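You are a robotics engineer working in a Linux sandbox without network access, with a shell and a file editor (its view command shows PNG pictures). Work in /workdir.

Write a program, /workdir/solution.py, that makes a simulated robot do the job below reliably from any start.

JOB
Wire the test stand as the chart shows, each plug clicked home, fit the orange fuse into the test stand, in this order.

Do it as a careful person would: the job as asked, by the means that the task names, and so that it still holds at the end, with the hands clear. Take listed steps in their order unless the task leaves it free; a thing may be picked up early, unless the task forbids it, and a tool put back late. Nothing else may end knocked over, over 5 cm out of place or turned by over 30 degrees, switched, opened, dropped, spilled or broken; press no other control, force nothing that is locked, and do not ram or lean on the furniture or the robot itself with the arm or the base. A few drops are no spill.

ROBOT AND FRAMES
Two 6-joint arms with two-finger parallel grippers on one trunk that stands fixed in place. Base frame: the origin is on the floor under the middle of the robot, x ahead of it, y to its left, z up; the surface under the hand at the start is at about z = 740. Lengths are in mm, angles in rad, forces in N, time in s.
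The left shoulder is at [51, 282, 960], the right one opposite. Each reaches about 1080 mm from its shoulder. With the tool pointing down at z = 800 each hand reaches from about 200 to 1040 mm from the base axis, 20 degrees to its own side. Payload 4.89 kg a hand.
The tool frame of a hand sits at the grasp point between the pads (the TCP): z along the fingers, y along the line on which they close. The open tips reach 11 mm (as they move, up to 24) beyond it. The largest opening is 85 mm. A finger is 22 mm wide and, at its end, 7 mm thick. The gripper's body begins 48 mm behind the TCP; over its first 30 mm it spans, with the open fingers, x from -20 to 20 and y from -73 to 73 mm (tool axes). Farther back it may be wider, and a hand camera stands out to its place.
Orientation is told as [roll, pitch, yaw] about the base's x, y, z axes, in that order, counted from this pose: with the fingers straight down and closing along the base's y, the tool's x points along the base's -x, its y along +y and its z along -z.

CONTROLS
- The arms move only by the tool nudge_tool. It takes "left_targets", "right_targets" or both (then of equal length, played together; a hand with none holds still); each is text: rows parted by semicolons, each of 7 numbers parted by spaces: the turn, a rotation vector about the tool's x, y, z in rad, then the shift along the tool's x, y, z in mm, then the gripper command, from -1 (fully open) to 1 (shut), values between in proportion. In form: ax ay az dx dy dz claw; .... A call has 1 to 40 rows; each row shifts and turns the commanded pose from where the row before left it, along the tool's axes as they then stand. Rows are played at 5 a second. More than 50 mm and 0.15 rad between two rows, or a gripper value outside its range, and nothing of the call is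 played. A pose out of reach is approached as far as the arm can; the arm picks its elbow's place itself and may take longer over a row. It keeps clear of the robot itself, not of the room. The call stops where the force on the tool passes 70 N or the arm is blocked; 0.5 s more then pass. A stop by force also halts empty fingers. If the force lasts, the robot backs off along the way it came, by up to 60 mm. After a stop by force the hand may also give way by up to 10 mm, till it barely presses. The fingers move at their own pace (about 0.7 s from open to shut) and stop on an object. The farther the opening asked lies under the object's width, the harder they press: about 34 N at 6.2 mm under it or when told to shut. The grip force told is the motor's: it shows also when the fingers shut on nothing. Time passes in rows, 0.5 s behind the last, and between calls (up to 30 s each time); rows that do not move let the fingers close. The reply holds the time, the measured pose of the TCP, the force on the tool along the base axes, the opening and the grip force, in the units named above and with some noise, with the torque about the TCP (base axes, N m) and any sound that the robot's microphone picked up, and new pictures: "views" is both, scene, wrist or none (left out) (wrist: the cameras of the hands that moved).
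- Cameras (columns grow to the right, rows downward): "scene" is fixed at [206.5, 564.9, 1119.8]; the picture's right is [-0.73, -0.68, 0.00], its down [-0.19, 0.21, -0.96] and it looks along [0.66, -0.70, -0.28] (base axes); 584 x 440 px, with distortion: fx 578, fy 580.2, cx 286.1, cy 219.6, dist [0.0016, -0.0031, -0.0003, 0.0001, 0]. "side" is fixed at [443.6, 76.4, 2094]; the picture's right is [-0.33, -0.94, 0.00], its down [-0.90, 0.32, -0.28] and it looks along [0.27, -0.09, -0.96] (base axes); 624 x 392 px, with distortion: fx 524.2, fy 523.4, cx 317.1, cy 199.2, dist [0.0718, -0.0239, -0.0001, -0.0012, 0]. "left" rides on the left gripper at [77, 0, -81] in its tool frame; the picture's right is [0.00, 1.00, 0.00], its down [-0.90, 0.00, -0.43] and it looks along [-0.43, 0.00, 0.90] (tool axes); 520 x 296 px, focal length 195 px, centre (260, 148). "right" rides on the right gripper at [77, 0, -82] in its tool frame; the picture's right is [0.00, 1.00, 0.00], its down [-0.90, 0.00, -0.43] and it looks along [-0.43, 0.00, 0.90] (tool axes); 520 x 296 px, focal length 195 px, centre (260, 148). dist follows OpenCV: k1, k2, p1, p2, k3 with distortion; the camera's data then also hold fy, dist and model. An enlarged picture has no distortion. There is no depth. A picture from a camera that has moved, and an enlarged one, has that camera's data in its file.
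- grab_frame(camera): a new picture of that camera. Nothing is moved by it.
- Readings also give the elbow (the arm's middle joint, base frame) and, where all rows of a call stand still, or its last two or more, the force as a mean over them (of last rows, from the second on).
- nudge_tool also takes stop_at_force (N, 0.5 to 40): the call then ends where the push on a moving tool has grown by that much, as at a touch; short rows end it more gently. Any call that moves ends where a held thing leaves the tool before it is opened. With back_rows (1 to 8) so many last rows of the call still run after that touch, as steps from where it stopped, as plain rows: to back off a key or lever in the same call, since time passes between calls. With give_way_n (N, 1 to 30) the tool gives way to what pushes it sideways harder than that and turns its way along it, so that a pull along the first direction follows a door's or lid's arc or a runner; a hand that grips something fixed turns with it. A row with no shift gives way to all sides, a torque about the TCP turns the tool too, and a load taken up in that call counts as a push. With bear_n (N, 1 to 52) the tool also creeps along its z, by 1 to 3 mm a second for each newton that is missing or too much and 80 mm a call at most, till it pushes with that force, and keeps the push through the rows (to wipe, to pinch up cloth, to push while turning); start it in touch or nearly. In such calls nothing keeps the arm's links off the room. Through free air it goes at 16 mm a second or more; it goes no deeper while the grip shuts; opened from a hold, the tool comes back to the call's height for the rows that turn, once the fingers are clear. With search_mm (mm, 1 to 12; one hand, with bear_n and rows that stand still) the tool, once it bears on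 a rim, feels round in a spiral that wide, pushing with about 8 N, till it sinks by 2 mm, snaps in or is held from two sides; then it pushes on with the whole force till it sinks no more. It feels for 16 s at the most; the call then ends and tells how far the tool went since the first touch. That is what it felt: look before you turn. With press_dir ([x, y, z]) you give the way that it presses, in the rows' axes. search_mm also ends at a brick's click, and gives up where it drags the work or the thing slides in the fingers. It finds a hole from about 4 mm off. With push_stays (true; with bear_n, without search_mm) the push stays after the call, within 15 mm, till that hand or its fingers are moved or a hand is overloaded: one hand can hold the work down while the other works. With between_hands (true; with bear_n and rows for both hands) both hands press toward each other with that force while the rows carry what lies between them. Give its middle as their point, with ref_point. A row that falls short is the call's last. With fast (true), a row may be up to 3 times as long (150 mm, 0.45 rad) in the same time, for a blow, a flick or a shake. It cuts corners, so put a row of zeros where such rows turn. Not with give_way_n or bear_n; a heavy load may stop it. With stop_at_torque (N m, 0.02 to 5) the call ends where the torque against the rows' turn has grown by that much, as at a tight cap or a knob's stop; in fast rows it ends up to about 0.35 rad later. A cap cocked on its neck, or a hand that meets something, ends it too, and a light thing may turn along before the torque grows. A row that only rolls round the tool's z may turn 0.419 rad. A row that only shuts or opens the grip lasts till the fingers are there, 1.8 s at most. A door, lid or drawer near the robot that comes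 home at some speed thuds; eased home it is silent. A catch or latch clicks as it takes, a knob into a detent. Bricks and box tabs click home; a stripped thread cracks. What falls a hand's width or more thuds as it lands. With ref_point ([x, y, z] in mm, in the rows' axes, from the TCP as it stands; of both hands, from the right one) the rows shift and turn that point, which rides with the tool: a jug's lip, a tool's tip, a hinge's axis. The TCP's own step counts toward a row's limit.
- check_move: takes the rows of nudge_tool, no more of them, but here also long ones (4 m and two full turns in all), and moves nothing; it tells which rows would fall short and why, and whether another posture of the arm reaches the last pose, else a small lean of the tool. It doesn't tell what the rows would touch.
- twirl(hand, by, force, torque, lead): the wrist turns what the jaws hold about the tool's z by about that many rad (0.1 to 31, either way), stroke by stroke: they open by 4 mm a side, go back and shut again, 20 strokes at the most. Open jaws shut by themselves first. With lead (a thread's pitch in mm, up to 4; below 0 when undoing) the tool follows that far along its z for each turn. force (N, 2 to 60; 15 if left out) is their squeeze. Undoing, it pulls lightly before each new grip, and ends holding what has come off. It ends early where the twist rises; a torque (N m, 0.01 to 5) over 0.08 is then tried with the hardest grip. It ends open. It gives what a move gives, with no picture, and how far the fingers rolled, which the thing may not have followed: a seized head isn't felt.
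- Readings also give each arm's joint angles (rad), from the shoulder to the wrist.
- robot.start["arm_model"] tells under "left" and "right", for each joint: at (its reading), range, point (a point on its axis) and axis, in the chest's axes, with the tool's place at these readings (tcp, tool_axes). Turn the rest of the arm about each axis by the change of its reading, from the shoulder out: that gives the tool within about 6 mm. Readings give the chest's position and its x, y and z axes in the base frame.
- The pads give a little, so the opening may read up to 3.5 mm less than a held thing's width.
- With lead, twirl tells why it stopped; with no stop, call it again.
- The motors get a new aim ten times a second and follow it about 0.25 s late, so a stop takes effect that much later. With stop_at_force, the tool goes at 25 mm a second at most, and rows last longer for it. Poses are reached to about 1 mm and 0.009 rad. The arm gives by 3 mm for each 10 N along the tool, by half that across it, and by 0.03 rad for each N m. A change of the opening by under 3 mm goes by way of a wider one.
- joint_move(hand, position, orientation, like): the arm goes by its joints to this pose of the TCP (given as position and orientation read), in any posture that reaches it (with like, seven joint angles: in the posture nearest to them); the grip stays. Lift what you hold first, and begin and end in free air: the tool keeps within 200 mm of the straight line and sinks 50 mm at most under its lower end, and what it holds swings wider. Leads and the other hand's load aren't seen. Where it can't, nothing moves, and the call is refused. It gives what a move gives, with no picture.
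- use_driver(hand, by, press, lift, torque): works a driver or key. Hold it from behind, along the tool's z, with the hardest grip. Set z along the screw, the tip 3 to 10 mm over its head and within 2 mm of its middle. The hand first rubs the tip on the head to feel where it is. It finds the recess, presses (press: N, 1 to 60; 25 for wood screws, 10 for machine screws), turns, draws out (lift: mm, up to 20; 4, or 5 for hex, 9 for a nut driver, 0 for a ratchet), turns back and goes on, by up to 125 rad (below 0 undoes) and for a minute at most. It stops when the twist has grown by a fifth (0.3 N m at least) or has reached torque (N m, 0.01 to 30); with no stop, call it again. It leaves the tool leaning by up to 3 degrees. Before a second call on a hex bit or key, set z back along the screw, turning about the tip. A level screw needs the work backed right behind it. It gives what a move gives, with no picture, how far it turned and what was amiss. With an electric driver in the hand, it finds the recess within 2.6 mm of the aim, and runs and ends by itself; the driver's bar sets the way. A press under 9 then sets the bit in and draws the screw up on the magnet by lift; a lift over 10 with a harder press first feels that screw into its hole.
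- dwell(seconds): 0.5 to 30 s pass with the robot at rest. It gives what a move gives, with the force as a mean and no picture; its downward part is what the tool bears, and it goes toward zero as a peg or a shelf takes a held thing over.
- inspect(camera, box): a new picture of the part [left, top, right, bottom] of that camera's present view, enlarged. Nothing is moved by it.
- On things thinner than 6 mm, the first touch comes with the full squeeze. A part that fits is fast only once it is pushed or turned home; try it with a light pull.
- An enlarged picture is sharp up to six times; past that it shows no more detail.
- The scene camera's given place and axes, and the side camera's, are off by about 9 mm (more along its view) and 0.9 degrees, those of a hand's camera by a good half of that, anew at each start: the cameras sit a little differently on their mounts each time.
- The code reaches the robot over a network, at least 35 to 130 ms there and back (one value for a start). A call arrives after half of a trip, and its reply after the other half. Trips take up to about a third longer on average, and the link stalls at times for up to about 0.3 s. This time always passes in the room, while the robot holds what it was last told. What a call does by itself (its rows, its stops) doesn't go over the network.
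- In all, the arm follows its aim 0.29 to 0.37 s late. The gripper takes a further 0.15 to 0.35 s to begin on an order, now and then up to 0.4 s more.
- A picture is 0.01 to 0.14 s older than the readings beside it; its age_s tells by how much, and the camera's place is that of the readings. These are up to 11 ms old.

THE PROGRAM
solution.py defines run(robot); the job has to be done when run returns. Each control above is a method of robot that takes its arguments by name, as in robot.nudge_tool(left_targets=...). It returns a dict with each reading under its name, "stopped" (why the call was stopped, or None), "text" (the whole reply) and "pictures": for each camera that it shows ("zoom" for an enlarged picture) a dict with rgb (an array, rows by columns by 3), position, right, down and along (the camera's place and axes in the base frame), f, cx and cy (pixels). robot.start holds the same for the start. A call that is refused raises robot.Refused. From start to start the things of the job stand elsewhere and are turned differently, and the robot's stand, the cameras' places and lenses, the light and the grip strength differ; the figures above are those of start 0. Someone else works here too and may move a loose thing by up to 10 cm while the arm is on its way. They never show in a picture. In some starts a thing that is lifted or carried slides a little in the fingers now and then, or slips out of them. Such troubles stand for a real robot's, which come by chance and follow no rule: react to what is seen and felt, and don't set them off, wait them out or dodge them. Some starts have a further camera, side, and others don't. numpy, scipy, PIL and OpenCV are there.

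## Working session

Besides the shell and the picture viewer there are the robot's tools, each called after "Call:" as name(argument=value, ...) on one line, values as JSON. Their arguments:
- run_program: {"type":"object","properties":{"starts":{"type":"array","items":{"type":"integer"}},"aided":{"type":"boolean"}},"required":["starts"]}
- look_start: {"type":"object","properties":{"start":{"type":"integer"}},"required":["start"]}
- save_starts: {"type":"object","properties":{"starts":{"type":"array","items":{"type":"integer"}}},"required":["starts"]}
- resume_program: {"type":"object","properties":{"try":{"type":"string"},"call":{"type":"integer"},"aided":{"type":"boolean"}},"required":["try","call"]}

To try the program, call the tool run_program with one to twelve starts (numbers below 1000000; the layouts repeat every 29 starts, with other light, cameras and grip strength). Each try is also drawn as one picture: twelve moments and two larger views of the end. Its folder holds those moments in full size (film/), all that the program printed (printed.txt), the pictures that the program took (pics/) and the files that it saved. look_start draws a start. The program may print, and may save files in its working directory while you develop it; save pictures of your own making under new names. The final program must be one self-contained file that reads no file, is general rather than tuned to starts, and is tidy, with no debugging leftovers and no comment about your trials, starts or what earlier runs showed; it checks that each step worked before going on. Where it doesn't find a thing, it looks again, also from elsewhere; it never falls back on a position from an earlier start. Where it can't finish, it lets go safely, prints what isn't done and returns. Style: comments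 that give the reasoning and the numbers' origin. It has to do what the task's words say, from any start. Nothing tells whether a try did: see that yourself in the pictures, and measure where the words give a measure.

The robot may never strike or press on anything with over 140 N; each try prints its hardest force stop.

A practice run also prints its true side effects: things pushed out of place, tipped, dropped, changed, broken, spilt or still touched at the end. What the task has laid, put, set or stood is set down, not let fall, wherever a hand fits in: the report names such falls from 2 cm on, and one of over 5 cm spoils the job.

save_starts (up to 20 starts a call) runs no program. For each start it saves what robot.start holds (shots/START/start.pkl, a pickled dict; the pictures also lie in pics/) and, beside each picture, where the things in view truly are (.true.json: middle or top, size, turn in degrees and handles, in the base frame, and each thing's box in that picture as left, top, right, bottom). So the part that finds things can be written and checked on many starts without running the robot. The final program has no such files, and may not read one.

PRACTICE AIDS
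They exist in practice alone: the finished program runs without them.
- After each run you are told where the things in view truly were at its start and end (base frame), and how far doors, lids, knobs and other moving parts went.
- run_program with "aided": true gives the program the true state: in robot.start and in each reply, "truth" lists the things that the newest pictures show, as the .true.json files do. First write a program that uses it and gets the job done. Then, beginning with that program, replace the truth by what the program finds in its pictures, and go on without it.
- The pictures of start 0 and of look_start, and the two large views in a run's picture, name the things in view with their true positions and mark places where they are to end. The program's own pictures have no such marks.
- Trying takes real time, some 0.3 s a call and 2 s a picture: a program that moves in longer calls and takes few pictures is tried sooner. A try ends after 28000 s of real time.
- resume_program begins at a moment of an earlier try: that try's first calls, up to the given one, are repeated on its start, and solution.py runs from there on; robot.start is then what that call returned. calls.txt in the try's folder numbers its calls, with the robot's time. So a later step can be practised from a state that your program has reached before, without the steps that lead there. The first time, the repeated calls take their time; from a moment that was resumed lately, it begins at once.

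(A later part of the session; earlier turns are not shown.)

```bash
cd /workdir && ls && wc -l src/*.py && cat final.sh build.sh && cat src/6_job.py
```

```text
__pycache__
base.py
build.sh
cal0.pkl
cl.py
d6.pkl
d6.py
dev_rec.py
drop.txt
e1.py
e2.py
e3.py
ed.py
ends.py
ends2.py
ex1.txt
ex2.txt
far
far.py
fare.py
fd.py
fe.py
final.sh
g2.py
g3.py
g4.py
g5.py
geo.py
ls.py
mk.py
mont.py
old
pics
rp.py
rpl.py
runs
s2.py
shots
sm.sh
snap.py
solution.py
src
st.sh
standup.txt
start0
stats.py
t1.py
t10.py
t11.py
t12.py
t13.py
t14.py
t15.py
t16.py
t17.py
t18.py
t19.py
t2.py
t20.py
t21.py
t22.py
t23.py
t24.py
t25.py
t26.py
t3.py
t30.py
t31.py
t4.py
t5.py
t6.py
t7.py
t8.py
t9.py
v
zs.py
zz.py
  113 src/1_model.py
  188 src/2_hand.py
   81 src/3_stand.py
  282 src/4_things.py
  121 src/5_grips.py
  803 src/6_job.py
 1588 total
#!/bin/bash
cd /workdir; cat src/*.py | grep -v '^ *debug(' > solution.py
#!/bin/bash
cd /workdir; cat src/*.py dev_rec.py > solution.py
# ---- The job -----------------------------------------------------------------------------------
CARRY = 75.0                 # a carried plug's height: above the fitted ones, yet dragging little
HOIST = 380.0                # a lead is 450 long: held this high, it hangs free but for its end
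LET_GO = 12.0                # opening beyond a thing's width to leave it; sockets are 42 apart
ROOMY = 6.0                  # more room than this round the fingers makes a grip no better
GIVE = 0.3                   # mm by which the arm yields to each newton
ATTEMPTS = 5
BATTERY = (36, 182, 72)      # where the stand is gripped: the battery is 72 mm deep
FUSE_SPOT = (-130, 490, 0)   # left of where the leads are dragged
# These views cover the table from its front edge, up to 275 mm before the stand, to the chart.
SURVEY_SPOTS = [(-145, 300), (-145, -30), (-145, -310), (50, 400), (-145, 520), (50, 80),
                (50, -310)]
# held: the thing's pose in the tool frame; origin: its pose on the table when it was taken
Load = namedtuple("Load", "hand thing held origin")


class Job:
    def __init__(self, robot):
        self.robot = robot
        self.hands = self.left, self.right = Hand(robot, "left"), Hand(robot, "right")
        self.active = None
        self.load = None
        self.stand = level(0, (850, -70, NOMINAL_TABLE))    # only to aim the first look
        self.wall = -550.0                      # its y in the stand frame; cautious till it is seen
        self.filled = {}                        # the plugs that are in, by socket
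        self.fuse_clear = self.fuse_in = False
        self.last_seen = {}                     # by colour: where to look first
        # Colours of leads: looked over; under the stand; to be hoisted and laid anew.
        self.looked_over, self.caught, self.tangled = set(), set(), set()
        self.bad_grips = []                     # tool poses at which a grip has failed
        self.setbacks = 0

    @property
    def table(self):
        return self.stand[2, 3]

    @property
    def yaw(self):
        return heading(self.stand[:3, 0])

    def on_stand(self, frame):
        return to_local(self.stand, frame[:3, 3])

    # -- Getting about --
    def off_wall(self, hand, frame):
        """Room between wall and wrist joint, less the joint's housing and the door frame."""
        return to_local(self.stand, hand.posture(frame)[2])[1] - self.wall - 95

    def spare_reach(self, hand, frame):
        """mm of reach to spare at a tool pose; below 0 also at the joint's stop or the wall."""
        spare, spin, _ = hand.posture(frame)
        downward = frame[2, 2] < -0.5
        if abs(spin) < hand.spin_limit - 8 and self.off_wall(hand, frame) > 0 and downward:
            return spare
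        return -1.0

    def over(self, frame, height=TRAVEL):
        return shifted(frame, UP * max(0.0, self.table + height - frame[2, 3]))

    def travel(self, hand, goal):
        """Take the empty hand to a pose, by a way that is above everything on the table."""
        if self.active is not hand:
            self.park()
            self.active = hand
        if not hand.move(self.over(hand.pose), self.over(goal), goal, rest=SETTLE):
            raise Setback(f"the {hand.name} arm was stopped: {hand.stopped}")

    def park(self):
        """Draw back the arm that was at work (at first, both), so that the other has room."""
        for hand in self.hands if self.active is None else [self.active]:
            hand.move(self.over(hand.pose), tool_pose((450, 300 * hand.side, self.table + 280)))

    def view_from(self, hand, target, camera_offset, yaw=0.0, roll=0.0):
        """Bring the camera to an offset from the target, or as near to that as the arm reaches."""
        hand.width = WIDEST
        camera_at = target + camera_offset
        room = self.off_wall(hand, hand.aim(camera_at, target, yaw, roll))
        camera_at = camera_at + self.stand[:3, 1] * max(0.0, 20 - room)
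        back = unit((hand.base - camera_at) * [1, 1, 0])
        for retreat in range(0, 500, 10):
            frame = self.over(hand.aim(camera_at + retreat * back, target, yaw, roll))
            if self.spare_reach(hand, frame) > 15:
                return self.travel(hand, frame)
        raise Setback("no view in reach")

    def nearer_hand(self, point):
        return min(self.hands, key=lambda hand: np.linalg.norm(hand.base - point)
                   - 60 * (hand is self.active))

    # -- The stand --
    def find_stand(self):
        """Look for the row of sockets, be they open or filled."""
        for hand, aside in ((self.left, 0), (self.right, -150), (self.left, 150)):
            guess = level(0, self.stand[:3, 3] + (0, aside, 0))
            middle = to_world(guess, (0, 70, SOCKET_Z))
            self.view_from(hand, middle, (-260, 0, 190))
            points = []
            for along in (-180, 0, 180):
                view = hand.look(middle + (0, along, 0), 2.5)
                points += list(view.onto_level(find_holes(view, guess, 45), middle[2]))
                for plug in {plug.colour: plug for plug in self.filled.values()}.values():
                    points += [to_world(frame, (plug.half_length, 0, 0)) for frame
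                               in detect(plug, [view], [], middle, (150, 400), [middle[2]])]
            found = match_row(np.reshape(points, (-1, 3)), self.table)
            if found is not None:
                self.stand = found
                return
        raise Setback("the test stand was not found")

    def calibrate(self, hand):
        """Fix stand and camera mount together. Only turns between views tell them apart."""
        views = []
        for bearing, rise, roll, along in ((0, 100, 0, 30), (-40, 135, -15, 0), (-10, 175, 20, -30),
                                           (35, 125, -10, 0), (15, 170, -20, 0)):
            yaw = self.yaw + bearing * hand.side
            target = to_world(self.stand, (0, 30 + (70 + along) * hand.side, SOCKET_Z))
            away = to_world(level(yaw), (-np.sqrt(215 ** 2 - rise ** 2), 0, rise))
            self.view_from(hand, target, away, yaw, roll * hand.side)
            views.append(hand.look(target, 2.2))
        for slack in (32, 14, 6):       # two uncalibrated cameras may differ by 25 mm
            sightings = [(view, *pair_holes(view, self.stand, slack)) for view in views]
            if sum(len(points) for _, points, _ in sightings) < 12:
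                raise Setback("too few sockets were seen to calibrate the camera")
            self.stand, hand.fix, miss = adjust(self.stand, sightings)
            for view in views:
                view.frame = view.told @ hand.fix
        if miss > 1:
            raise Setback("the views of the sockets don't agree")

    def find_wall(self):
        """The table ends at a wall on the right, which the right hand's first picture shows."""
        view = View(self.robot.start["pictures"]["right"], self.right.fix, self.right.gains)
        ys = np.arange(self.wall - 90, self.wall + 1, 2)
        strip = to_world(self.stand, grid(np.arange(-210, -130, 5), ys, [0])[:, :, 0])
        green = np.median(view.sample(view.share("table"), strip), axis=0) > 0.5
        if green.any():
            self.wall = ys[green.argmax()]

    def track_stand(self, hand, y):
        """See where the stand is now, with the arm that will work there: arms differ by 1 mm."""
        target = to_world(self.stand, (0, y, SOCKET_Z))
        near = [name for name in SOCKETS.keys() - self.filled if abs(SOCKETS[name] - y) < 130]
        for aside in (0, 70, -70):
            self.view_from(hand, target, to_world(level(self.yaw), (-190, aside, 150)), self.yaw)
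            view = hand.look(target, 1.8)
            points, pixels = pair_holes(view, self.stand, 12)
            if len(points) > len(near) / 2:
                break
        else:
            self.find_stand()
            raise Setback("the stand was not where it had been")

        def moved(x):
            return self.stand @ level(x[2], (*x[:2], 0))

        def misses(x):
            return (view.project(to_world(moved(x), points)) - pixels).ravel()

        # The weak pull toward the last pose only decides what one or two holes leave open.
        x = least_squares(lambda x: np.r_[misses(x), x * (0.05, 0.05, 0.3)], np.zeros(3),
                          loss="soft_l1", f_scale=0.5).x
        debug("track", hand.name, len(points), x)
        self.stand = moved(x)

    def home(self, thing):
        """The thing's pose when it is fitted."""
        if isinstance(thing, Plug):
            return self.stand @ pose(at=(-thing.half_length, SOCKETS[thing.socket], SOCKET_Z))
        return self.stand @ offset([*(HOLDER + thing.half_length * UP), 0, -90, 0]) @ level(180)

    # -- Planning --
    def boxes(self):
        """Stand and fitted plugs, in the stand frame."""
        return STAND_BOXES + [((-40, SOCKETS[name] - 8, SOCKET_Z - 8),
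                               (0, SOCKETS[name] + 8, SOCKET_Z + 8)) for name in self.filled]

    def solids(self):
        return [to_world(self.stand, corners(*box)) for box in self.boxes()]

    def clearance(self, thing, tool, opening):
        """The hand's least distance from stand and chart, less a margin; below 0 in the table."""
        points = to_local(self.stand, to_world(tool, hand_edges(opening, tip_length(thing.width))))
        if points[:, 2].min() < 0.4:
            return -np.inf
        # The chart's place is not measured, so it is taken to be near, unless that has led nowhere.
        leeway = (min(60, 20 * self.setbacks), 0, 0)
        fixed = self.boxes() + [np.add(box, leeway) for box in CHART_BOXES]
        tips = to_world(self.stand, np.vstack([corners(*box) for box in fixed]))
        return min(min(box_distance(points, *box).min() for box in fixed),
                   hand_distance(thing, tool, opening, tips).min()) - 1.5

    def room(self, thing, tool, opening, loose):
        """The hand's distance from loose points; below 0, the more so the more are in its way."""
        distance = hand_distance(thing, tool, opening, loose)
        if distance.min(initial=ROOMY) > 0:
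            return distance.min(initial=ROOMY)
        # What lies on the table stops a finger; a cable in the air just swings aside.
        weights = np.where(loose[distance <= 0, 2] < self.table + 18, 1.0, 0.05)
        return -1 - 0.8 * np.sqrt(weights.sum())

    def plan(self, hand, thing, frame, grips, goals, loose=np.zeros((0, 3)), least_room=0.0):
        """The best grip and goal that are in reach and clear at both ends, or None."""
        best = None
        fingertips = corners((-11, -20, 20), (11, 20, 20))
        for grip in sorted(grips, key=lambda grip: grip.cost):
            if best is not None and best.score >= ROOMY - grip.cost:
                break
            tool = frame @ grip.tool
            reach = min(self.spare_reach(hand, tool), self.spare_reach(hand, backed_off(tool)))
            clearance = self.clearance(thing, tool, grip.opening) if reach >= 8 else 0
            room = self.room(thing, tool, grip.opening, loose) if clearance > 0 else -np.inf
            if room <= least_room:
                continue
            merit = min(room, clearance) - grip.cost
            for bad in self.bad_grips:
                apart = to_world(tool, fingertips) - to_world(bad, fingertips)
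                merit -= max(0.0, 8 - np.linalg.norm(apart, axis=1).max())
            for rank, goal in enumerate(goals):
                if best is not None and best.score >= merit - 0.1 * rank:
                    break
                end = goal @ grip.tool
                spare = min(reach, self.spare_reach(hand, end), 30)
                score = merit - 0.1 * (30 - spare) - 0.1 * rank
                if (spare >= 8 and (best is None or score > best.score)
                        and self.clearance(thing, end, grip.span and grip.span + LET_GO) > 0):
                    best = Plan(score, grip, goal)
        return best

    def able_hands(self, thing, frame):
        """The hands that could fit the thing from this pose if nothing loose were near."""
        plans = {hand: self.plan(hand, thing, frame, fitting_grips(thing), [self.home(thing)])
                 for hand in self.hands}
        return sorted((hand for hand in self.hands if plans[hand]),
                      key=lambda hand: -plans[hand].score - 0.5 * (hand is self.active))

    # -- Looking for things --
    def look(self, hand, target, zoom):
        view = hand.look(target, zoom)
        board, battery = (cover(view, [solid]) for solid in self.solids()[:2])
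        view.board = cv2.dilate(board, disc(5 * view.scale(target))) * (1 - battery)
        return view

    def survey(self, spot, aside=0.0):
        """A view from above of 500 x 280 mm of the table."""
        hand = self.nearer_hand(spot)
        self.view_from(hand, spot, (-80, aside, 320))
        return self.look(hand, spot, 1.7)

    def spots(self, colour):
        """Where to look for a thing: where it was last, then all over."""
        spots = [to_world(self.stand, (x, y, 0)) for x, y in SURVEY_SPOTS]
        if colour in self.last_seen:
            spots.insert(0, np.array([*self.last_seen[colour][:2], self.table]))
        return spots

    def find_plugs(self, colour):
        """Rough poses of the loose plugs of a lead."""
        for aside, spot in product((0, 130, -130), self.spots(colour)):
            found = detect(Plug(colour), [self.survey(spot, aside)], self.solids(), spot,
                           (170, 280), [self.table + Plug.rest_height])
            if found:
                self.last_seen[colour] = np.mean([frame[:3, 3] for frame in found], axis=0)
                return found
        raise Setback(f"no loose {colour} plug was found")

    def find_fuse(self):
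        """The fuse's pose. It takes two views to find: after a fall it may be at any height."""
        for sides, spot in product(((-50, 60), (70, 170), (-170, -70)), self.spots(Fuse.colour)):
            middle = locate_fuse([self.survey(spot, aside) for aside in sides], self.stand, spot,
                                 (170, 280))
< truncated lines 360-583 >
...     self.carry(goal @ pose(at=(-run_up, 0, 0)), hoist_over)
        self.set_down(goal)
        if hoist_over is not None:
            self.last_seen[colour] = (goal[:3, 3] + hoist_over) / 2

    def line_up(self, hoist_over=None):
        """Bring the load to just short of its hole, and true to it."""
        home, pin = self.home(self.load.thing), self.load.thing.pin
        far, near = (home @ pose(at=(-pin - gap, 0, 0)) for gap in (14, 4))
        self.carry(far, hoist_over)
        self.bring(far, step=15)
        debug("far", self.robot.inspect(camera=self.load.hand.name, box=[208, 130, 312, 190]) and self.error(self.load.thing, self.load_pose()))
        # A move ends up to 1 mm off, which is all the play there is; the readings are better.
        for _ in range(4):
            arrived = self.bring(near, step=4, stop_at_force=6, rest=2)
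            debug("ready", to_local(home, self.load_pose()[:3, 3]))
            if not arrived or np.linalg.norm(to_local(near, self.load_pose()[:3, 3])[1:]) < 0.35:
                break

    def push_home(self):
        """Push the load in till it snaps, and let go."""
        hand, thing = self.load.hand, self.load.thing
        home = self.home(thing)
        inward = home[:3, 0]

        def short():
            return -to_local(home, self.load_pose()[:3, 3])[0]

        def on_rim():
            return not hand.snapped and short() > max(5, thing.pin - 4)

        hand.snapped = False
        # A plug snaps in at about 12 N and the fuse at 17; much more slides the stand.
        for force in (14, 20, 26):
            self.bring(shifted(self.load_pose(), inward * (short() + GIVE * force)), step=1.5,
                       stop_at_force=force)
            debug("pushed", to_local(home, self.load_pose()[:3, 3]), hand.force @ home[:3, :3], hand.snapped)
            if on_rim():
                self.bring(rest=1, bear_n=13, search_mm=5,
                           press_dir=list(inward @ hand.pose[:3, :3]))
                debug("searched", to_local(home, self.load_pose()[:3, 3]), hand.force @ home[:3, :3], hand.snapped, hand.stopped)
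            if hand.snapped or on_rim():
                break
        if not hand.snapped:
            for _ in range(2):          # the first move partly takes up what the arm has yielded
                self.bring(shifted(self.load_pose(), -inward * (thing.pin + 14 - short())), step=5)
            raise Setback(f"the {thing.name} did not snap home")
        hand.shift(inward * GIVE * min(0, hand.force @ inward))
        self.let_go(hand, thing.width + LET_GO)

    def set_aside(self, thing, rough, hoist=False):
        """Lay the thing where it is free to be gripped for fitting."""
        wanted = FUSE_SPOT
        if isinstance(thing, Plug):
            wanted = (-110, SOCKETS[thing.socket], 0)
        places = self.free_places(thing, wanted)
        first = self.nearer_hand(rough[:3, 3])
        for hand in sorted(self.hands, key=lambda hand: hand is not first):
            spot = self.hoist_spot(hand, thing) if hoist else None
            place = self.take_to_move(hand, thing, rough, places)
            if place is not None:
                return self.lay(place, spot)
        raise Setback(f"the fingers have no room round the {thing.name}")

    def fit_in(self, thing, rough):
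        """Fit the thing if it can be gripped for that as it lies; tell whether it could."""
        for hand in self.able_hands(thing, rough):
            self.track_stand(hand, self.on_stand(self.home(thing))[1])
            frame, loose = self.examine(hand, thing, rough)
            plan = self.plan(hand, thing, frame, fitting_grips(thing), [self.home(thing)], loose)
            if plan and plan.score > -4:
                debug("plan", hand.name, round(plan.score, 1), tool_angles(plan.grip.tool), plan.grip.tool[:3, 3], plan.grip.opening)
                self.take(hand, thing, frame, plan.grip)
                self.line_up()
                self.push_home()
                return True
        return False

    def free_lead(self, plug, found):
        """Draw a lead out from under the stand, while the other hand raises that a little."""
        y = np.mean([self.on_stand(frame)[1] for frame in found])
        hand, helper = self.hands if y > BATTERY[1] + 20 else self.hands[::-1]
        # The helper leans to its own side, as far as it must to reach.
        holds = [tool_pose(to_world(self.stand, BATTERY), self.yaw + 90 * helper.side, -tilt)
                 @ pose(at=(0, 0, -tip_length(72))) for tilt in (20, 28, 36, 44)]
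        hold = next((hold for hold in holds if self.spare_reach(helper, hold) > 6), None)
        if hold is None:
            self.caught.discard(plug.colour)
            raise Setback("the battery is out of reach")
        # The plug is laid down well aside of where it is raised, for the cable to trail.
        places = self.free_places(plug, (-100, y - 150, 0))
        place = self.take_to_move(hand, plug, min(found, key=lambda f: self.on_stand(f)[0]), places)
        if place is None:
            raise Setback(f"the fingers have no room round the {plug.name}")
        self.bring(shifted(self.load_pose(), 30 * UP),
                   level(self.yaw, to_world(self.stand, (-150, y, 45))), step=10, stop_at_force=3)
        self.active, helper.width = helper, WIDEST      # so that the loaded hand is not parked
        try:
            self.travel(helper, shifted(hold, 55 * UP))
            if not helper.move(hold, step=5, stop_at_force=6):
                raise Setback("the fingers met something beside the battery")
            helper.grip(0)
            helper.shift(14 * UP, step=3, rest=2)       # the arm yields: the board rises by 3 mm
            debug("lifted", self.on_stand(helper.pose) - self.on_stand(hold), helper.force, helper.opening)
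            freed = self.bring(level(self.yaw, to_world(self.stand, (-190, y, 200))), step=10,
                               stop_at_force=9)
            debug("drawn", self.tell(hand.pose), hand.force, hand.stopped)
        finally:
            if helper.width < WIDEST:
                helper.move(hold, step=2)
                helper.grip(WIDEST)
            helper.shift(55 * UP)
            self.park()
            self.active = hand
        if not freed:
            raise Setback(f"the {plug.colour} lead is still caught")
        self.caught.discard(plug.colour)
        self.set_down(place)

    def put_load_down(self):
        """After a setback, lay what is still held on the table."""
        _, thing, _, origin = self.load
        if isinstance(thing, Fuse):
            return self.lay(origin)
        goal = origin
        if thing.colour not in self.caught:
            spot = to_world(self.stand, (-100, self.on_stand(self.load_pose())[1], 0))
            goal = lying(thing, spot, self.yaw)
        self.bring(self.over(self.load_pose(), CARRY), self.over(goal, CARRY), step=10,
                   stop_at_force=7)
        self.set_down(goal)

    def sits_home(self, thing):
        """Look at a fitted thing and push it again if it stands out. False if it is gone."""
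        home = self.home(thing)
        hand = self.nearer_hand(home[:3, 3])
        away = (-130, 0, 160) if isinstance(thing, Plug) else (-170, 0, 110)
        self.view_from(hand, home[:3, 3], to_world(level(self.yaw), away), self.yaw)
        view = self.look(hand, home[:3, 3], 3.5)
        frame, quality = fit(thing, [view], home, (4, 1, 0.1, 0.01, 0.5, 1))
        debug("gap", thing.name, to_local(home, frame[:3, 3]), round(quality, 2), self.error(thing, frame))
        if quality < 0.5:
            # A cable may hide a plug, so only the sight of its open socket counts against it.
            return (isinstance(thing, Plug)
                    and SOCKETS[thing.socket] not in pair_holes(view, self.stand, 5)[0][:, 1])
        if to_local(home, frame[:3, 3])[0] < -5:        # far from the open sockets it errs by 3 mm
            self.grip_fitted(hand, thing, frame)
            self.push_home()
        return True

    # -- The steps; each tells whether it is done --
    def get_bearings(self):
        self.find_stand()
        for hand in self.right, self.left:
            self.calibrate(hand)
        self.find_wall()
        debug("wall", self.wall)
        return True

    def clear_fuse(self):
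        """Have the fuse lie out of the leads' way, so that none drags it off or buries it."""
        rough = self.find_fuse()
        x, y, _ = self.on_stand(rough)
        if x < 20 and y < 440:
            self.set_aside(Fuse(), rough)
        return True

    def look_over(self, colour, found):
        """Note whether a lead runs under the stand, or would get wound round another lead."""
        view = self.survey(np.mean([to_world(frame, (-80, 0, 0)) for frame in found], axis=0))
        self.looked_over.add(colour)
        if runs_under(view, colour, found, self.solids()[:len(STAND_BOXES)]):
            self.caught.add(colour)
        ys = [self.on_stand(frame)[1] for frame in found] + [SOCKETS[n] for n in WIRING[colour]]
        if any(min(ys) < SOCKETS[name] < max(ys) for name in self.filled):
            self.tangled.add(colour)
        debug("bend", colour in self.caught, colour in self.tangled)

    def lay_anew(self, colour, found):
        """Hoist a lead by its outer plug, after a setback by the other, and lay it out."""
        rough = sorted(found, key=lambda frame: self.on_stand(frame)[0])[self.setbacks % len(found)]
        socket = min(WIRING[colour], key=lambda name: abs(SOCKETS[name] - self.on_stand(rough)[1]))
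        self.set_aside(Plug(colour, socket), rough, hoist=True)
        self.tangled.discard(colour)

    def next_plug(self, colour, found, free):
        """The plug to go in next, with its rough pose."""
        # The left plug goes to the left socket, so that the lead is not twisted. The farther
        # socket comes first, so that its cable doesn't hang over the other plug.
        to_left = np.cross(UP, sum(frame[:3, 0] for frame in found))
        found = sorted(found, key=lambda frame: -frame[:3, 3] @ to_left)
        options = [(Plug(colour, socket), frame) for socket, frame in zip(free, found)]
        options.sort(key=lambda option: -np.linalg.norm(
            self.home(option[0])[:3, 3] - self.last_seen[colour]))
        debug("options", [(plug.socket, self.tell(frame)) for plug, frame in options])
        return options[self.setbacks // 2 % len(options)]

    def plug_in(self, colour):
        """Put one more plug of a lead into its socket, or bring the lead to where it can be."""
        free = [name for name in WIRING[colour] if name not in self.filled]
        found = self.find_plugs(colour)[:len(free)]
        if len(found) == 2 and colour not in self.looked_over:
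            self.look_over(colour, found)
        if len(free) == 2 and colour in self.caught:
            self.free_lead(Plug(colour, free[1]), found)
            return False
        self.caught.discard(colour)
        if len(free) == 2 and colour in self.tangled and self.setbacks < 2:
            self.lay_anew(colour, found)
            return False
        plug, rough = self.next_plug(colour, found, free)
        if self.fit_in(plug, rough):
            self.filled[plug.socket] = plug
            self.last_seen[colour] = (rough[:3, 3] + to_world(self.home(plug), (-100, 0, 0))) / 2
            return True
        if len(free) == 2:
            self.lay_anew(colour, found)
        else:
            self.set_aside(plug, rough)
        return False

    def fetch_other_end(self, plug):
        """Take a fitted plug out, hoist its lead so that it comes to lie anew, and put it back."""
        home = self.home(plug)
        hand = self.nearer_hand(home[:3, 3])
        spot = self.hoist_spot(hand, plug)
        self.track_stand(hand, SOCKETS[plug.socket])
        self.grip_fitted(hand, plug, self.home(plug))
        self.bring(self.home(plug) @ pose(at=(-plug.pin - 15, 0, 0)), step=2)
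        self.line_up(spot)
        self.push_home()
        self.filled[plug.socket] = plug
        self.last_seen[plug.colour] = spot
        return True

    def check_plugs(self):
        self.track_stand(self.left, 100)
        for plug in list(self.filled.values()):
            if self.sits_home(plug):
                self.filled[plug.socket] = plug
            else:
                self.filled.pop(plug.socket, None)
        return True

    def fit_fuse(self):
        fuse = Fuse()
        if not self.fuse_in:
            rough = self.find_fuse()
            self.fuse_in = self.fit_in(fuse, rough)
            if not self.fuse_in:
                self.set_aside(fuse, rough)
        self.fuse_in = self.fuse_in and self.sits_home(fuse)
        return self.fuse_in

    def persist(self, step, *arguments, attempts=ATTEMPTS):
        """Repeat a step, each time from a fresh look, till it is done; tell whether it is."""
        self.setbacks = 0
        for _ in range(attempts):
            try:
                if self.load:
                    self.put_load_down()
                if step(*arguments):
                    return True
            except (Setback, self.robot.Refused) as setback:
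                self.setbacks += 1
                print(f"Setback: {setback}.")
                debug("SETBACK", setback)
        return False

    def open_sockets(self):
        return [name for names in WIRING.values() for name in names if name not in self.filled]

    def wire(self, colour):
        """Put in both plugs of a lead. If the second can't be had, fetch it with the first."""
        for fetch in False, True:
            fitted = [plug for plug in self.filled.values() if plug.colour == colour]
            if fetch and len(fitted) == 1:
                self.persist(self.fetch_other_end, *fitted, attempts=1)
            while set(WIRING[colour]) - set(self.filled) and self.persist(self.plug_in, colour):
                pass

    def do(self):
        if not self.persist(self.get_bearings, attempts=4):
            return
        # A lead that gives trouble is left till the others are out of its way.
        for _ in range(3):
            for colour in WIRING:
                self.fuse_clear = self.fuse_clear or self.persist(self.clear_fuse)
                self.wire(colour)
            self.persist(self.check_plugs, attempts=3)
            if not self.open_sockets():
                self.persist(self.fit_fuse, attempts=3 * ATTEMPTS)
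                return

    def leave(self):
        """Lay down what may still be held, clear the hands away and tell what is not done."""
        self.persist(lambda: True, attempts=2)
        self.park()
        for name in self.open_sockets():
            print(f"Not done: no plug is in the socket {name}.")
        if not self.fuse_in:
            print("Not done: the orange fuse is not fitted.")


def run(robot):
    job = Job(robot)
    try:
        job.do()
    finally:
        job.leave()
```

```bash
cd /workdir && cat src/4_things.py
```

```text
# ---- Finding plugs and the fuse ----------------------------------------------------------------
def on_table(frame):
    """How far a pose may be off, in its own axes, if the thing can only slide and turn."""
    return np.r_[3 * np.hypot(*frame[:2, :3]), 8 * np.abs(frame[2, :3])] + 0.01


def ring(x, radius):
    turn = np.linspace(0, 2 * np.pi, 24, endpoint=False)
    return np.stack([np.full_like(turn, x), radius * np.cos(turn), radius * np.sin(turn)], -1)


def patch(x, y, z=0.0):
    """Points 1 mm apart that fill a level rectangle."""
    return grid(np.arange(x[0], x[1] + 0.1), np.arange(y[0], y[1] + 0.1), [z]).reshape(-1, 3)


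def mean_at(views, images, frame, points):
    return np.mean([view.sample(image, to_world(frame, points))
                    for view, image in zip(views, images)])


class Plug:
    """Its frame: origin in the middle of the coloured barrel, x toward the pin."""
    radius, half_length = 6.5, 13.0
    rest_height = radius
    width = 2 * radius                          # between the pads
    shape = np.vstack([ring(half_length, radius), ring(-half_length, radius), ring(-16.6, 4.3)])
    rest_pitch = 0.0
    handy_yaws = (0, 40, -40, 80, -80)          # to the stand, for laying it down
    grip_turns = (0, 180)                       # of the hand to the thing
    grip_shifts = (0, -5, 5, -9, 9, -14, 14, -19, 19)   # by an end, if another plug lies beside it
    loose = (4, 4, 5, 0.01, 12, 10)             # a rough pose's errors; a plug's roll can't be seen
    body = patch((-half_length, half_length), (-radius, radius))    # where pads can touch it
    inside = patch((-11, 11), (-5, 5))
    outside = [patch((16, 20), (-5, 5)), patch((-22, -16), (-6, 6)),
               patch((-11, 11), (9, 11)), patch((-11, 11), (-11, -9))]

    def __init__(self, colour, socket=None):
        self.colour, self.socket = colour, socket
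        self.name = f"{colour} plug"
        self.pin = 14.0 if colour == "blue" else 10.0
        self.nose = self.half_length + self.pin
        self.whole = np.vstack([self.shape, ring(self.nose, 2.5), ring(-37, 3)])  # and some cable

    def forwardness(self, views, frame):
        """Above 0 if this is the right way round: a black boot, then the cable, follow behind."""
        shares, greys = [view.share(self.colour) for view in views], [view.grey for view in views]
        cable = max(mean_at(views, shares, frame, patch((-34, -28), (y, y))) for y in range(-3, 4))
        boot = mean_at(views, greys, frame, patch((-23, -19), (-1, 1)))
        return cable - boot / mean_at(views, greys, frame, self.inside)


class Fuse:
    """Its frame: origin in the middle of the orange body, x toward the blades, y across both."""
    colour, name, socket = "orange", "orange fuse", None
    half_length, rest_height, width, pin, nose = 11.0, 4.8, 29.0, 7.0, 18.0
    shape = np.vstack([corners((-10.8, -14.2, -4.2), (10.8, 14.2, 4.2)),
                       corners((-10.8, -14.7, -4.7), (-7.5, 14.7, 4.7))])
    whole = np.vstack([shape, corners((11, -12, -1), (nose, 12, 1))])
    rest_pitch = 1.6                            # the cap is thicker than the body
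    handy_yaws = (180, 135, -135, 90, -90, 45, -45)
    grip_turns = np.arange(0, 360, 22.5)        # with its blades it is as long as it is wide
    grip_shifts = (0, -5, 5, -9, 9)
    loose = (4, 4, 5, 12, 12, 10)
    body = grid(np.linspace(-11, 11, 12), np.linspace(-14.2, 14.2, 15), (-4, 0, 4)).reshape(-1, 3)

    def forwardness(self, views, frame):
        """How much the two blades stand out against what lies between, beside and beyond."""
        total = 0.0
        for view, side in product(views, (-1, 1)):
            def colour(x, y):
                points = to_world(frame, patch(x, y) * (1, side, 1))
                return np.log(np.median(view.sample(view.rgb, points), 0) + 5)
            blade = colour((14, 16), (6, 10))
            total += min(np.linalg.norm(blade - colour(x, y)) for x, y
                         in (((14, 16), (-1, 1)), ((14, 16), (14, 16)), ((21, 23), (6, 10))))
        return total


def cover(view, solids):
    """A picture that is 1 on convex solids, each given by its corners, and 0 elsewhere."""
    image = np.zeros_like(view.grey)
    for solid in solids:
        if to_local(view.frame, solid)[:, 2].min() > 1:
            hull = cv2.convexHull(view.project(solid).round().astype(np.int32))
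            cv2.fillConvexPoly(image, hull, 1)
    return image


def masked_share(view, colour, solids):
    return view.share(colour) * (1 - cover(view, solids))


def template(thing, yaw, reach=30):
    """Weights that sum to 1 on the thing and are below 0 round it, for a map of 1 mm cells."""
    weights = np.zeros((2 * reach + 1,) * 2, np.float32)
    for points, weight in [(thing.inside, 1.0)] + [(part, -0.25) for part in thing.outside]:
        cells = np.round(to_world(level(yaw), points)[:, :2]).astype(int) + reach
        np.add.at(weights, tuple(cells.T), weight / len(points))
    return weights


def detect(thing, views, solids, middle, reach, heights):
    """Rough poses of such plugs, best first, where all views agree on a patch of their colour."""
    shares = [masked_share(view, thing.colour, solids) for view in views]
    cells = grid(*(np.arange(m - r, m + r) for m, r in zip(middle, reach)), heights)
    agreed = np.min([view.sample(share, cells) for view, share in zip(views, shares)], axis=0)
    yaws = np.arange(0, 360, 10)
    best, best_yaw = np.zeros_like(agreed), np.zeros_like(agreed)
    for yaw in yaws:
        score = cv2.filter2D(agreed, -1, template(thing, yaw), borderType=cv2.BORDER_CONSTANT)
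        best_yaw[score.reshape(best.shape) > best] = yaw
        best = np.maximum(best, score.reshape(best.shape))
    found = []
    while best.max() > 0.55:            # cables that lie side by side score up to 0.45
        peak = np.unravel_index(best.argmax(), best.shape)
        frame = level(best_yaw[peak], cells[peak])
        found.append(right_way_round(thing, views, frame))
        local = to_local(frame, cells)
        best[(np.abs(local[..., 0]) < 24) & (np.abs(local[..., 1]) < 0.85 * thing.width)] = 0
    return found


def locate_fuse(views, stand, middle, reach):
    """The middle of the orange lump that all views agree on, on the table or the stand, or None."""
    cells = grid(*(np.arange(m - r, m + r, 3) for m, r in zip(middle, reach)),
                 stand[2, 3] + np.arange(-9, 135, 3))
    agreed = np.min([view.sample(view.share("orange"), cells) for view in views], axis=0) > 0.5
    x, y, z = np.moveaxis(to_local(stand, cells), -1, 0)
    agreed &= ~((x > 150) & (z > 40))                           # the chart shows a fuse too
    agreed &= ~((np.abs(x - 59) < 58) & (np.abs(y) < 232) & (z < 17))   # the board is brown
    density = uniform_filter(agreed.astype(float), 7)
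    if density.max() < 0.2:                                     # the fuse fills 0.45 or more
        return None
    peak = cells[np.unravel_index(density.argmax(), density.shape)]
    return cells[agreed & (np.linalg.norm(cells - peak, axis=-1) < 30)].mean(0)


def orient_fuse(views, middle):
    """Rough poses, whichever way up, in which the fuse looks as wide as it does in all views."""
    turns = Rotation.random(4000, 0).as_matrix()
    turns = turns[turns[:, 2, 2] > 0]                           # its two faces are alike
    angles = np.linspace(0, np.pi, 8, endpoint=False)
    ways = np.array([np.cos(angles), np.sin(angles)])
    misfit = np.zeros(len(turns))
    for view in views:
        pixels = np.argwhere(view.share("orange") > 0.5)[:, ::-1]
        pixels = pixels[np.linalg.norm(pixels - view.project(middle), axis=1)
                        < 26 * view.scale(middle)]
        if len(pixels):
            model = view.project(middle + Fuse.shape @ turns.transpose(0, 2, 1))
            misfit += np.abs(np.ptp(model @ ways, axis=1) - np.ptp(pixels @ ways, axis=0)).sum(1)
    return [pose(turn, middle) for turn in turns[np.argsort(misfit)[:6]]]


def right_way_round(thing, views, frame):
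    return max(frame, frame @ level(180), key=lambda way: thing.forwardness(views, way))


def measure(thing, views, guesses, table):
    """The exact pose from rough ones and views from several sides, and how well it fits."""
    frame, _ = max((fit(thing, views, guess, thing.loose) for guess in guesses),
                   key=lambda result: result[1])
    frame, quality = fit(thing, views, right_way_round(thing, views, frame), thing.loose)
    # Height and lean are seen to about 1 mm and 3 degrees only; the table gives them far better.
    flat = lying(thing, (*frame[:2, 3], table), heading(frame[:3, 0]))
    flat, flat_quality = fit(thing, views, flat, on_table(flat))
    if frame[2, 3] < flat[2, 3] + 2.5 and flat_quality > 0.85 * quality:
        return flat, flat_quality
    return frame, quality


def settled(thing, frame, table):
    """The pose that a leaning thing would have if it sank onto a face, at its lowest point."""
    axis = np.abs(frame[2, :3]).argmax()
    lean, _ = Rotation.align_vectors([UP], [frame[:3, axis] * np.sign(frame[2, axis])])
    result = pose(lean.as_matrix() @ frame[:3, :3], frame[:3, 3])
    lowest, bottom = (to_world(at, thing.shape)[:, 2].min() for at in (frame, result))
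    return shifted(result, UP * (max(lowest, table) - bottom))


def lying(thing, spot, yaw):
    return level(yaw, spot + thing.rest_height * UP) @ offset([0, 0, 0, 0, thing.rest_pitch, 0])


def outline(view, shape, frame):
    """Points of a convex shape about 1 mm apart on its outline, and the outward normals there."""
    pixels = view.project(to_world(frame, shape))
    hull = cv2.convexHull(pixels.astype(np.float32), returnPoints=False).ravel()
    points, normals = [], []
    for a, b in zip(hull, np.roll(hull, -1)):
        along = pixels[b] - pixels[a]
        count = int(np.linalg.norm(along) / view.scale(frame[:3, 3]) + 0.7)
        for share in (np.arange(count) + 0.5) / max(count, 1):
            points.append(shape[a] + share * (shape[b] - shape[a]))
            normals.append(unit(np.array([along[1], -along[0]])))
    return np.array(points), np.array(normals)


def find_edges(view, share, shape, frame, reach):
    """Where the colour ends near the shape's outline: (points, normals, pixels), and their part."""
    points, normals = outline(view, shape, frame)
    pixels, scale = view.project(to_world(frame, points)), view.scale(frame[:3, 3])
    steps = np.arange(-reach - 1, reach + 1.01, 0.2)
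    profile = sample(share, pixels[:, None] + normals[:, None] * steps[:, None] * scale, np.nan)
    drop = np.nan_to_num(profile[:, :-10] - profile[:, 10:])    # over 2 mm, round steps[5:-5]
    middle = (drop - 0.1 * np.abs(steps[5:-5])).argmax(1)
    window = np.take_along_axis(profile, middle[:, None] + np.arange(11), 1)
    height = window[:, 0] - window[:, -1]
    seen = height > 0.5
    filled = (window[seen] - window[seen, -1:]) / height[seen, None]
    at = steps[middle[seen]] + 0.2 * (filled.sum(1) - 0.5)
    edges = pixels[seen] + normals[seen] * at[:, None] * scale
    return (points[seen], normals[seen], edges), seen.mean()


def fit(thing, views, frame, spread):
    """The pose whose outline lies on the colour's edges, and the part of the outline that does.

    spread tells how far the first guess may be off: three shifts and three turns in its own axes.
    """
    shares = [view.share(thing.colour) for view in views]
    spread, x = np.r_[spread, 0.4], np.zeros(7)     # the last: blur swells or shrinks an outline
    for reach in (4.0, 3.0, 2.0, 1.2, 1.2):
        edges, parts = zip(*(find_edges(view, share, thing.shape, frame @ offset(x[:6]), reach)
                             for view, share in zip(views, shares)))

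        def misses(x):
            moved = frame @ offset(x[:6])
            return np.concatenate([
                ((view.project(to_world(moved, points)) - pixels) * normals).sum(1)
                / view.scale(frame[:3, 3]) + x[6]
                for view, (points, normals, pixels) in zip(views, edges)])

        # Neighbouring edge points err together, so each counts as good to 0.6 mm only.
        x = least_squares(lambda x: np.r_[misses(x) / 0.6, x / spread], x, loss="soft_l1",
                          f_scale=0.5, x_scale=spread).x
    good = np.abs(misses(x)) < 0.6
    return frame @ offset(x[:6]), np.mean(parts) * good.sum() / max(len(good), 1)


def runs_under(view, colour, plugs, solids):
    """Whether the cables of both plugs end at the stand without meeting."""
    scale = view.scale(plugs[0][:3, 3])
    lead = (masked_share(view, colour, solids) > 0.3).astype(np.uint8)
    ends = view.project([to_world(plug, [(0, 0, 0), (-32, 0, -3)]) for plug in plugs]).astype(int)
    for middle, behind_boot in ends:
        cv2.line(lead, middle, behind_boot, 1, int(6 * scale))
    _, labels = cv2.connectedComponents(cv2.dilate(lead, disc(1)))
    parts = {labels[row, column] for column, row in np.clip(ends[:, 0], 0, PICTURE.astype(int) - 1)}
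    at_stand = set(labels[cv2.dilate(cover(view, solids), disc(5 * scale)) > 0])
    return len(parts) == 2 and parts <= at_stand


def obstacles(thing, frame, views, solids, table):
    """Points round the thing that all views show as filled: cables, plugs, fuse, fuse board."""
    across = np.arange(-75, 76, 1.5)
    cells = grid(across + frame[0, 3], across + frame[1, 3], table + np.arange(2, 60, 2.0))
    height = cells[..., 2] - table
    pixels = [view.project(cells) for view in views]

    def votes(images):
        return np.sum([sample(image, at) > 0.4 for image, at in zip(images, pixels)], axis=0)

    def grown(view, image, by):
        return cv2.dilate(image, disc(by * view.scale(frame[:3, 3])))

    # Three views tell the height of a thin cable well, but not that of a thick thing. So those
    # get their known heights: 7 mm for fuse board, pins and boots, 17 for that board's holder.
    filled = (votes([1 - view.share("table") for view in views]) == len(views)) & (height < 8)
    filled |= (votes([view.share("pink") for view in views]) == len(views)) & (height < 18)
    cables = np.zeros_like(filled)
    for colour in ("red", "orange", "yellow", "blue"):
        shares = [masked_share(view, colour, solids) for view in views]
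        filled |= (votes(shares) == len(views)) & (height < 14)
        thick = [grown(view, -grown(view, -share, 3.5), 6) for view, share in zip(views, shares)]
        cables |= votes([share - blob for share, blob in zip(shares, thick)]) == len(views)
    whole = to_world(frame, thing.whole)
    itself = votes([grown(view, cover(view, [whole]), 1.5) for view in views])
    return cells[(filled & (itself < 2)) | (cables & (itself < len(views)))]
```

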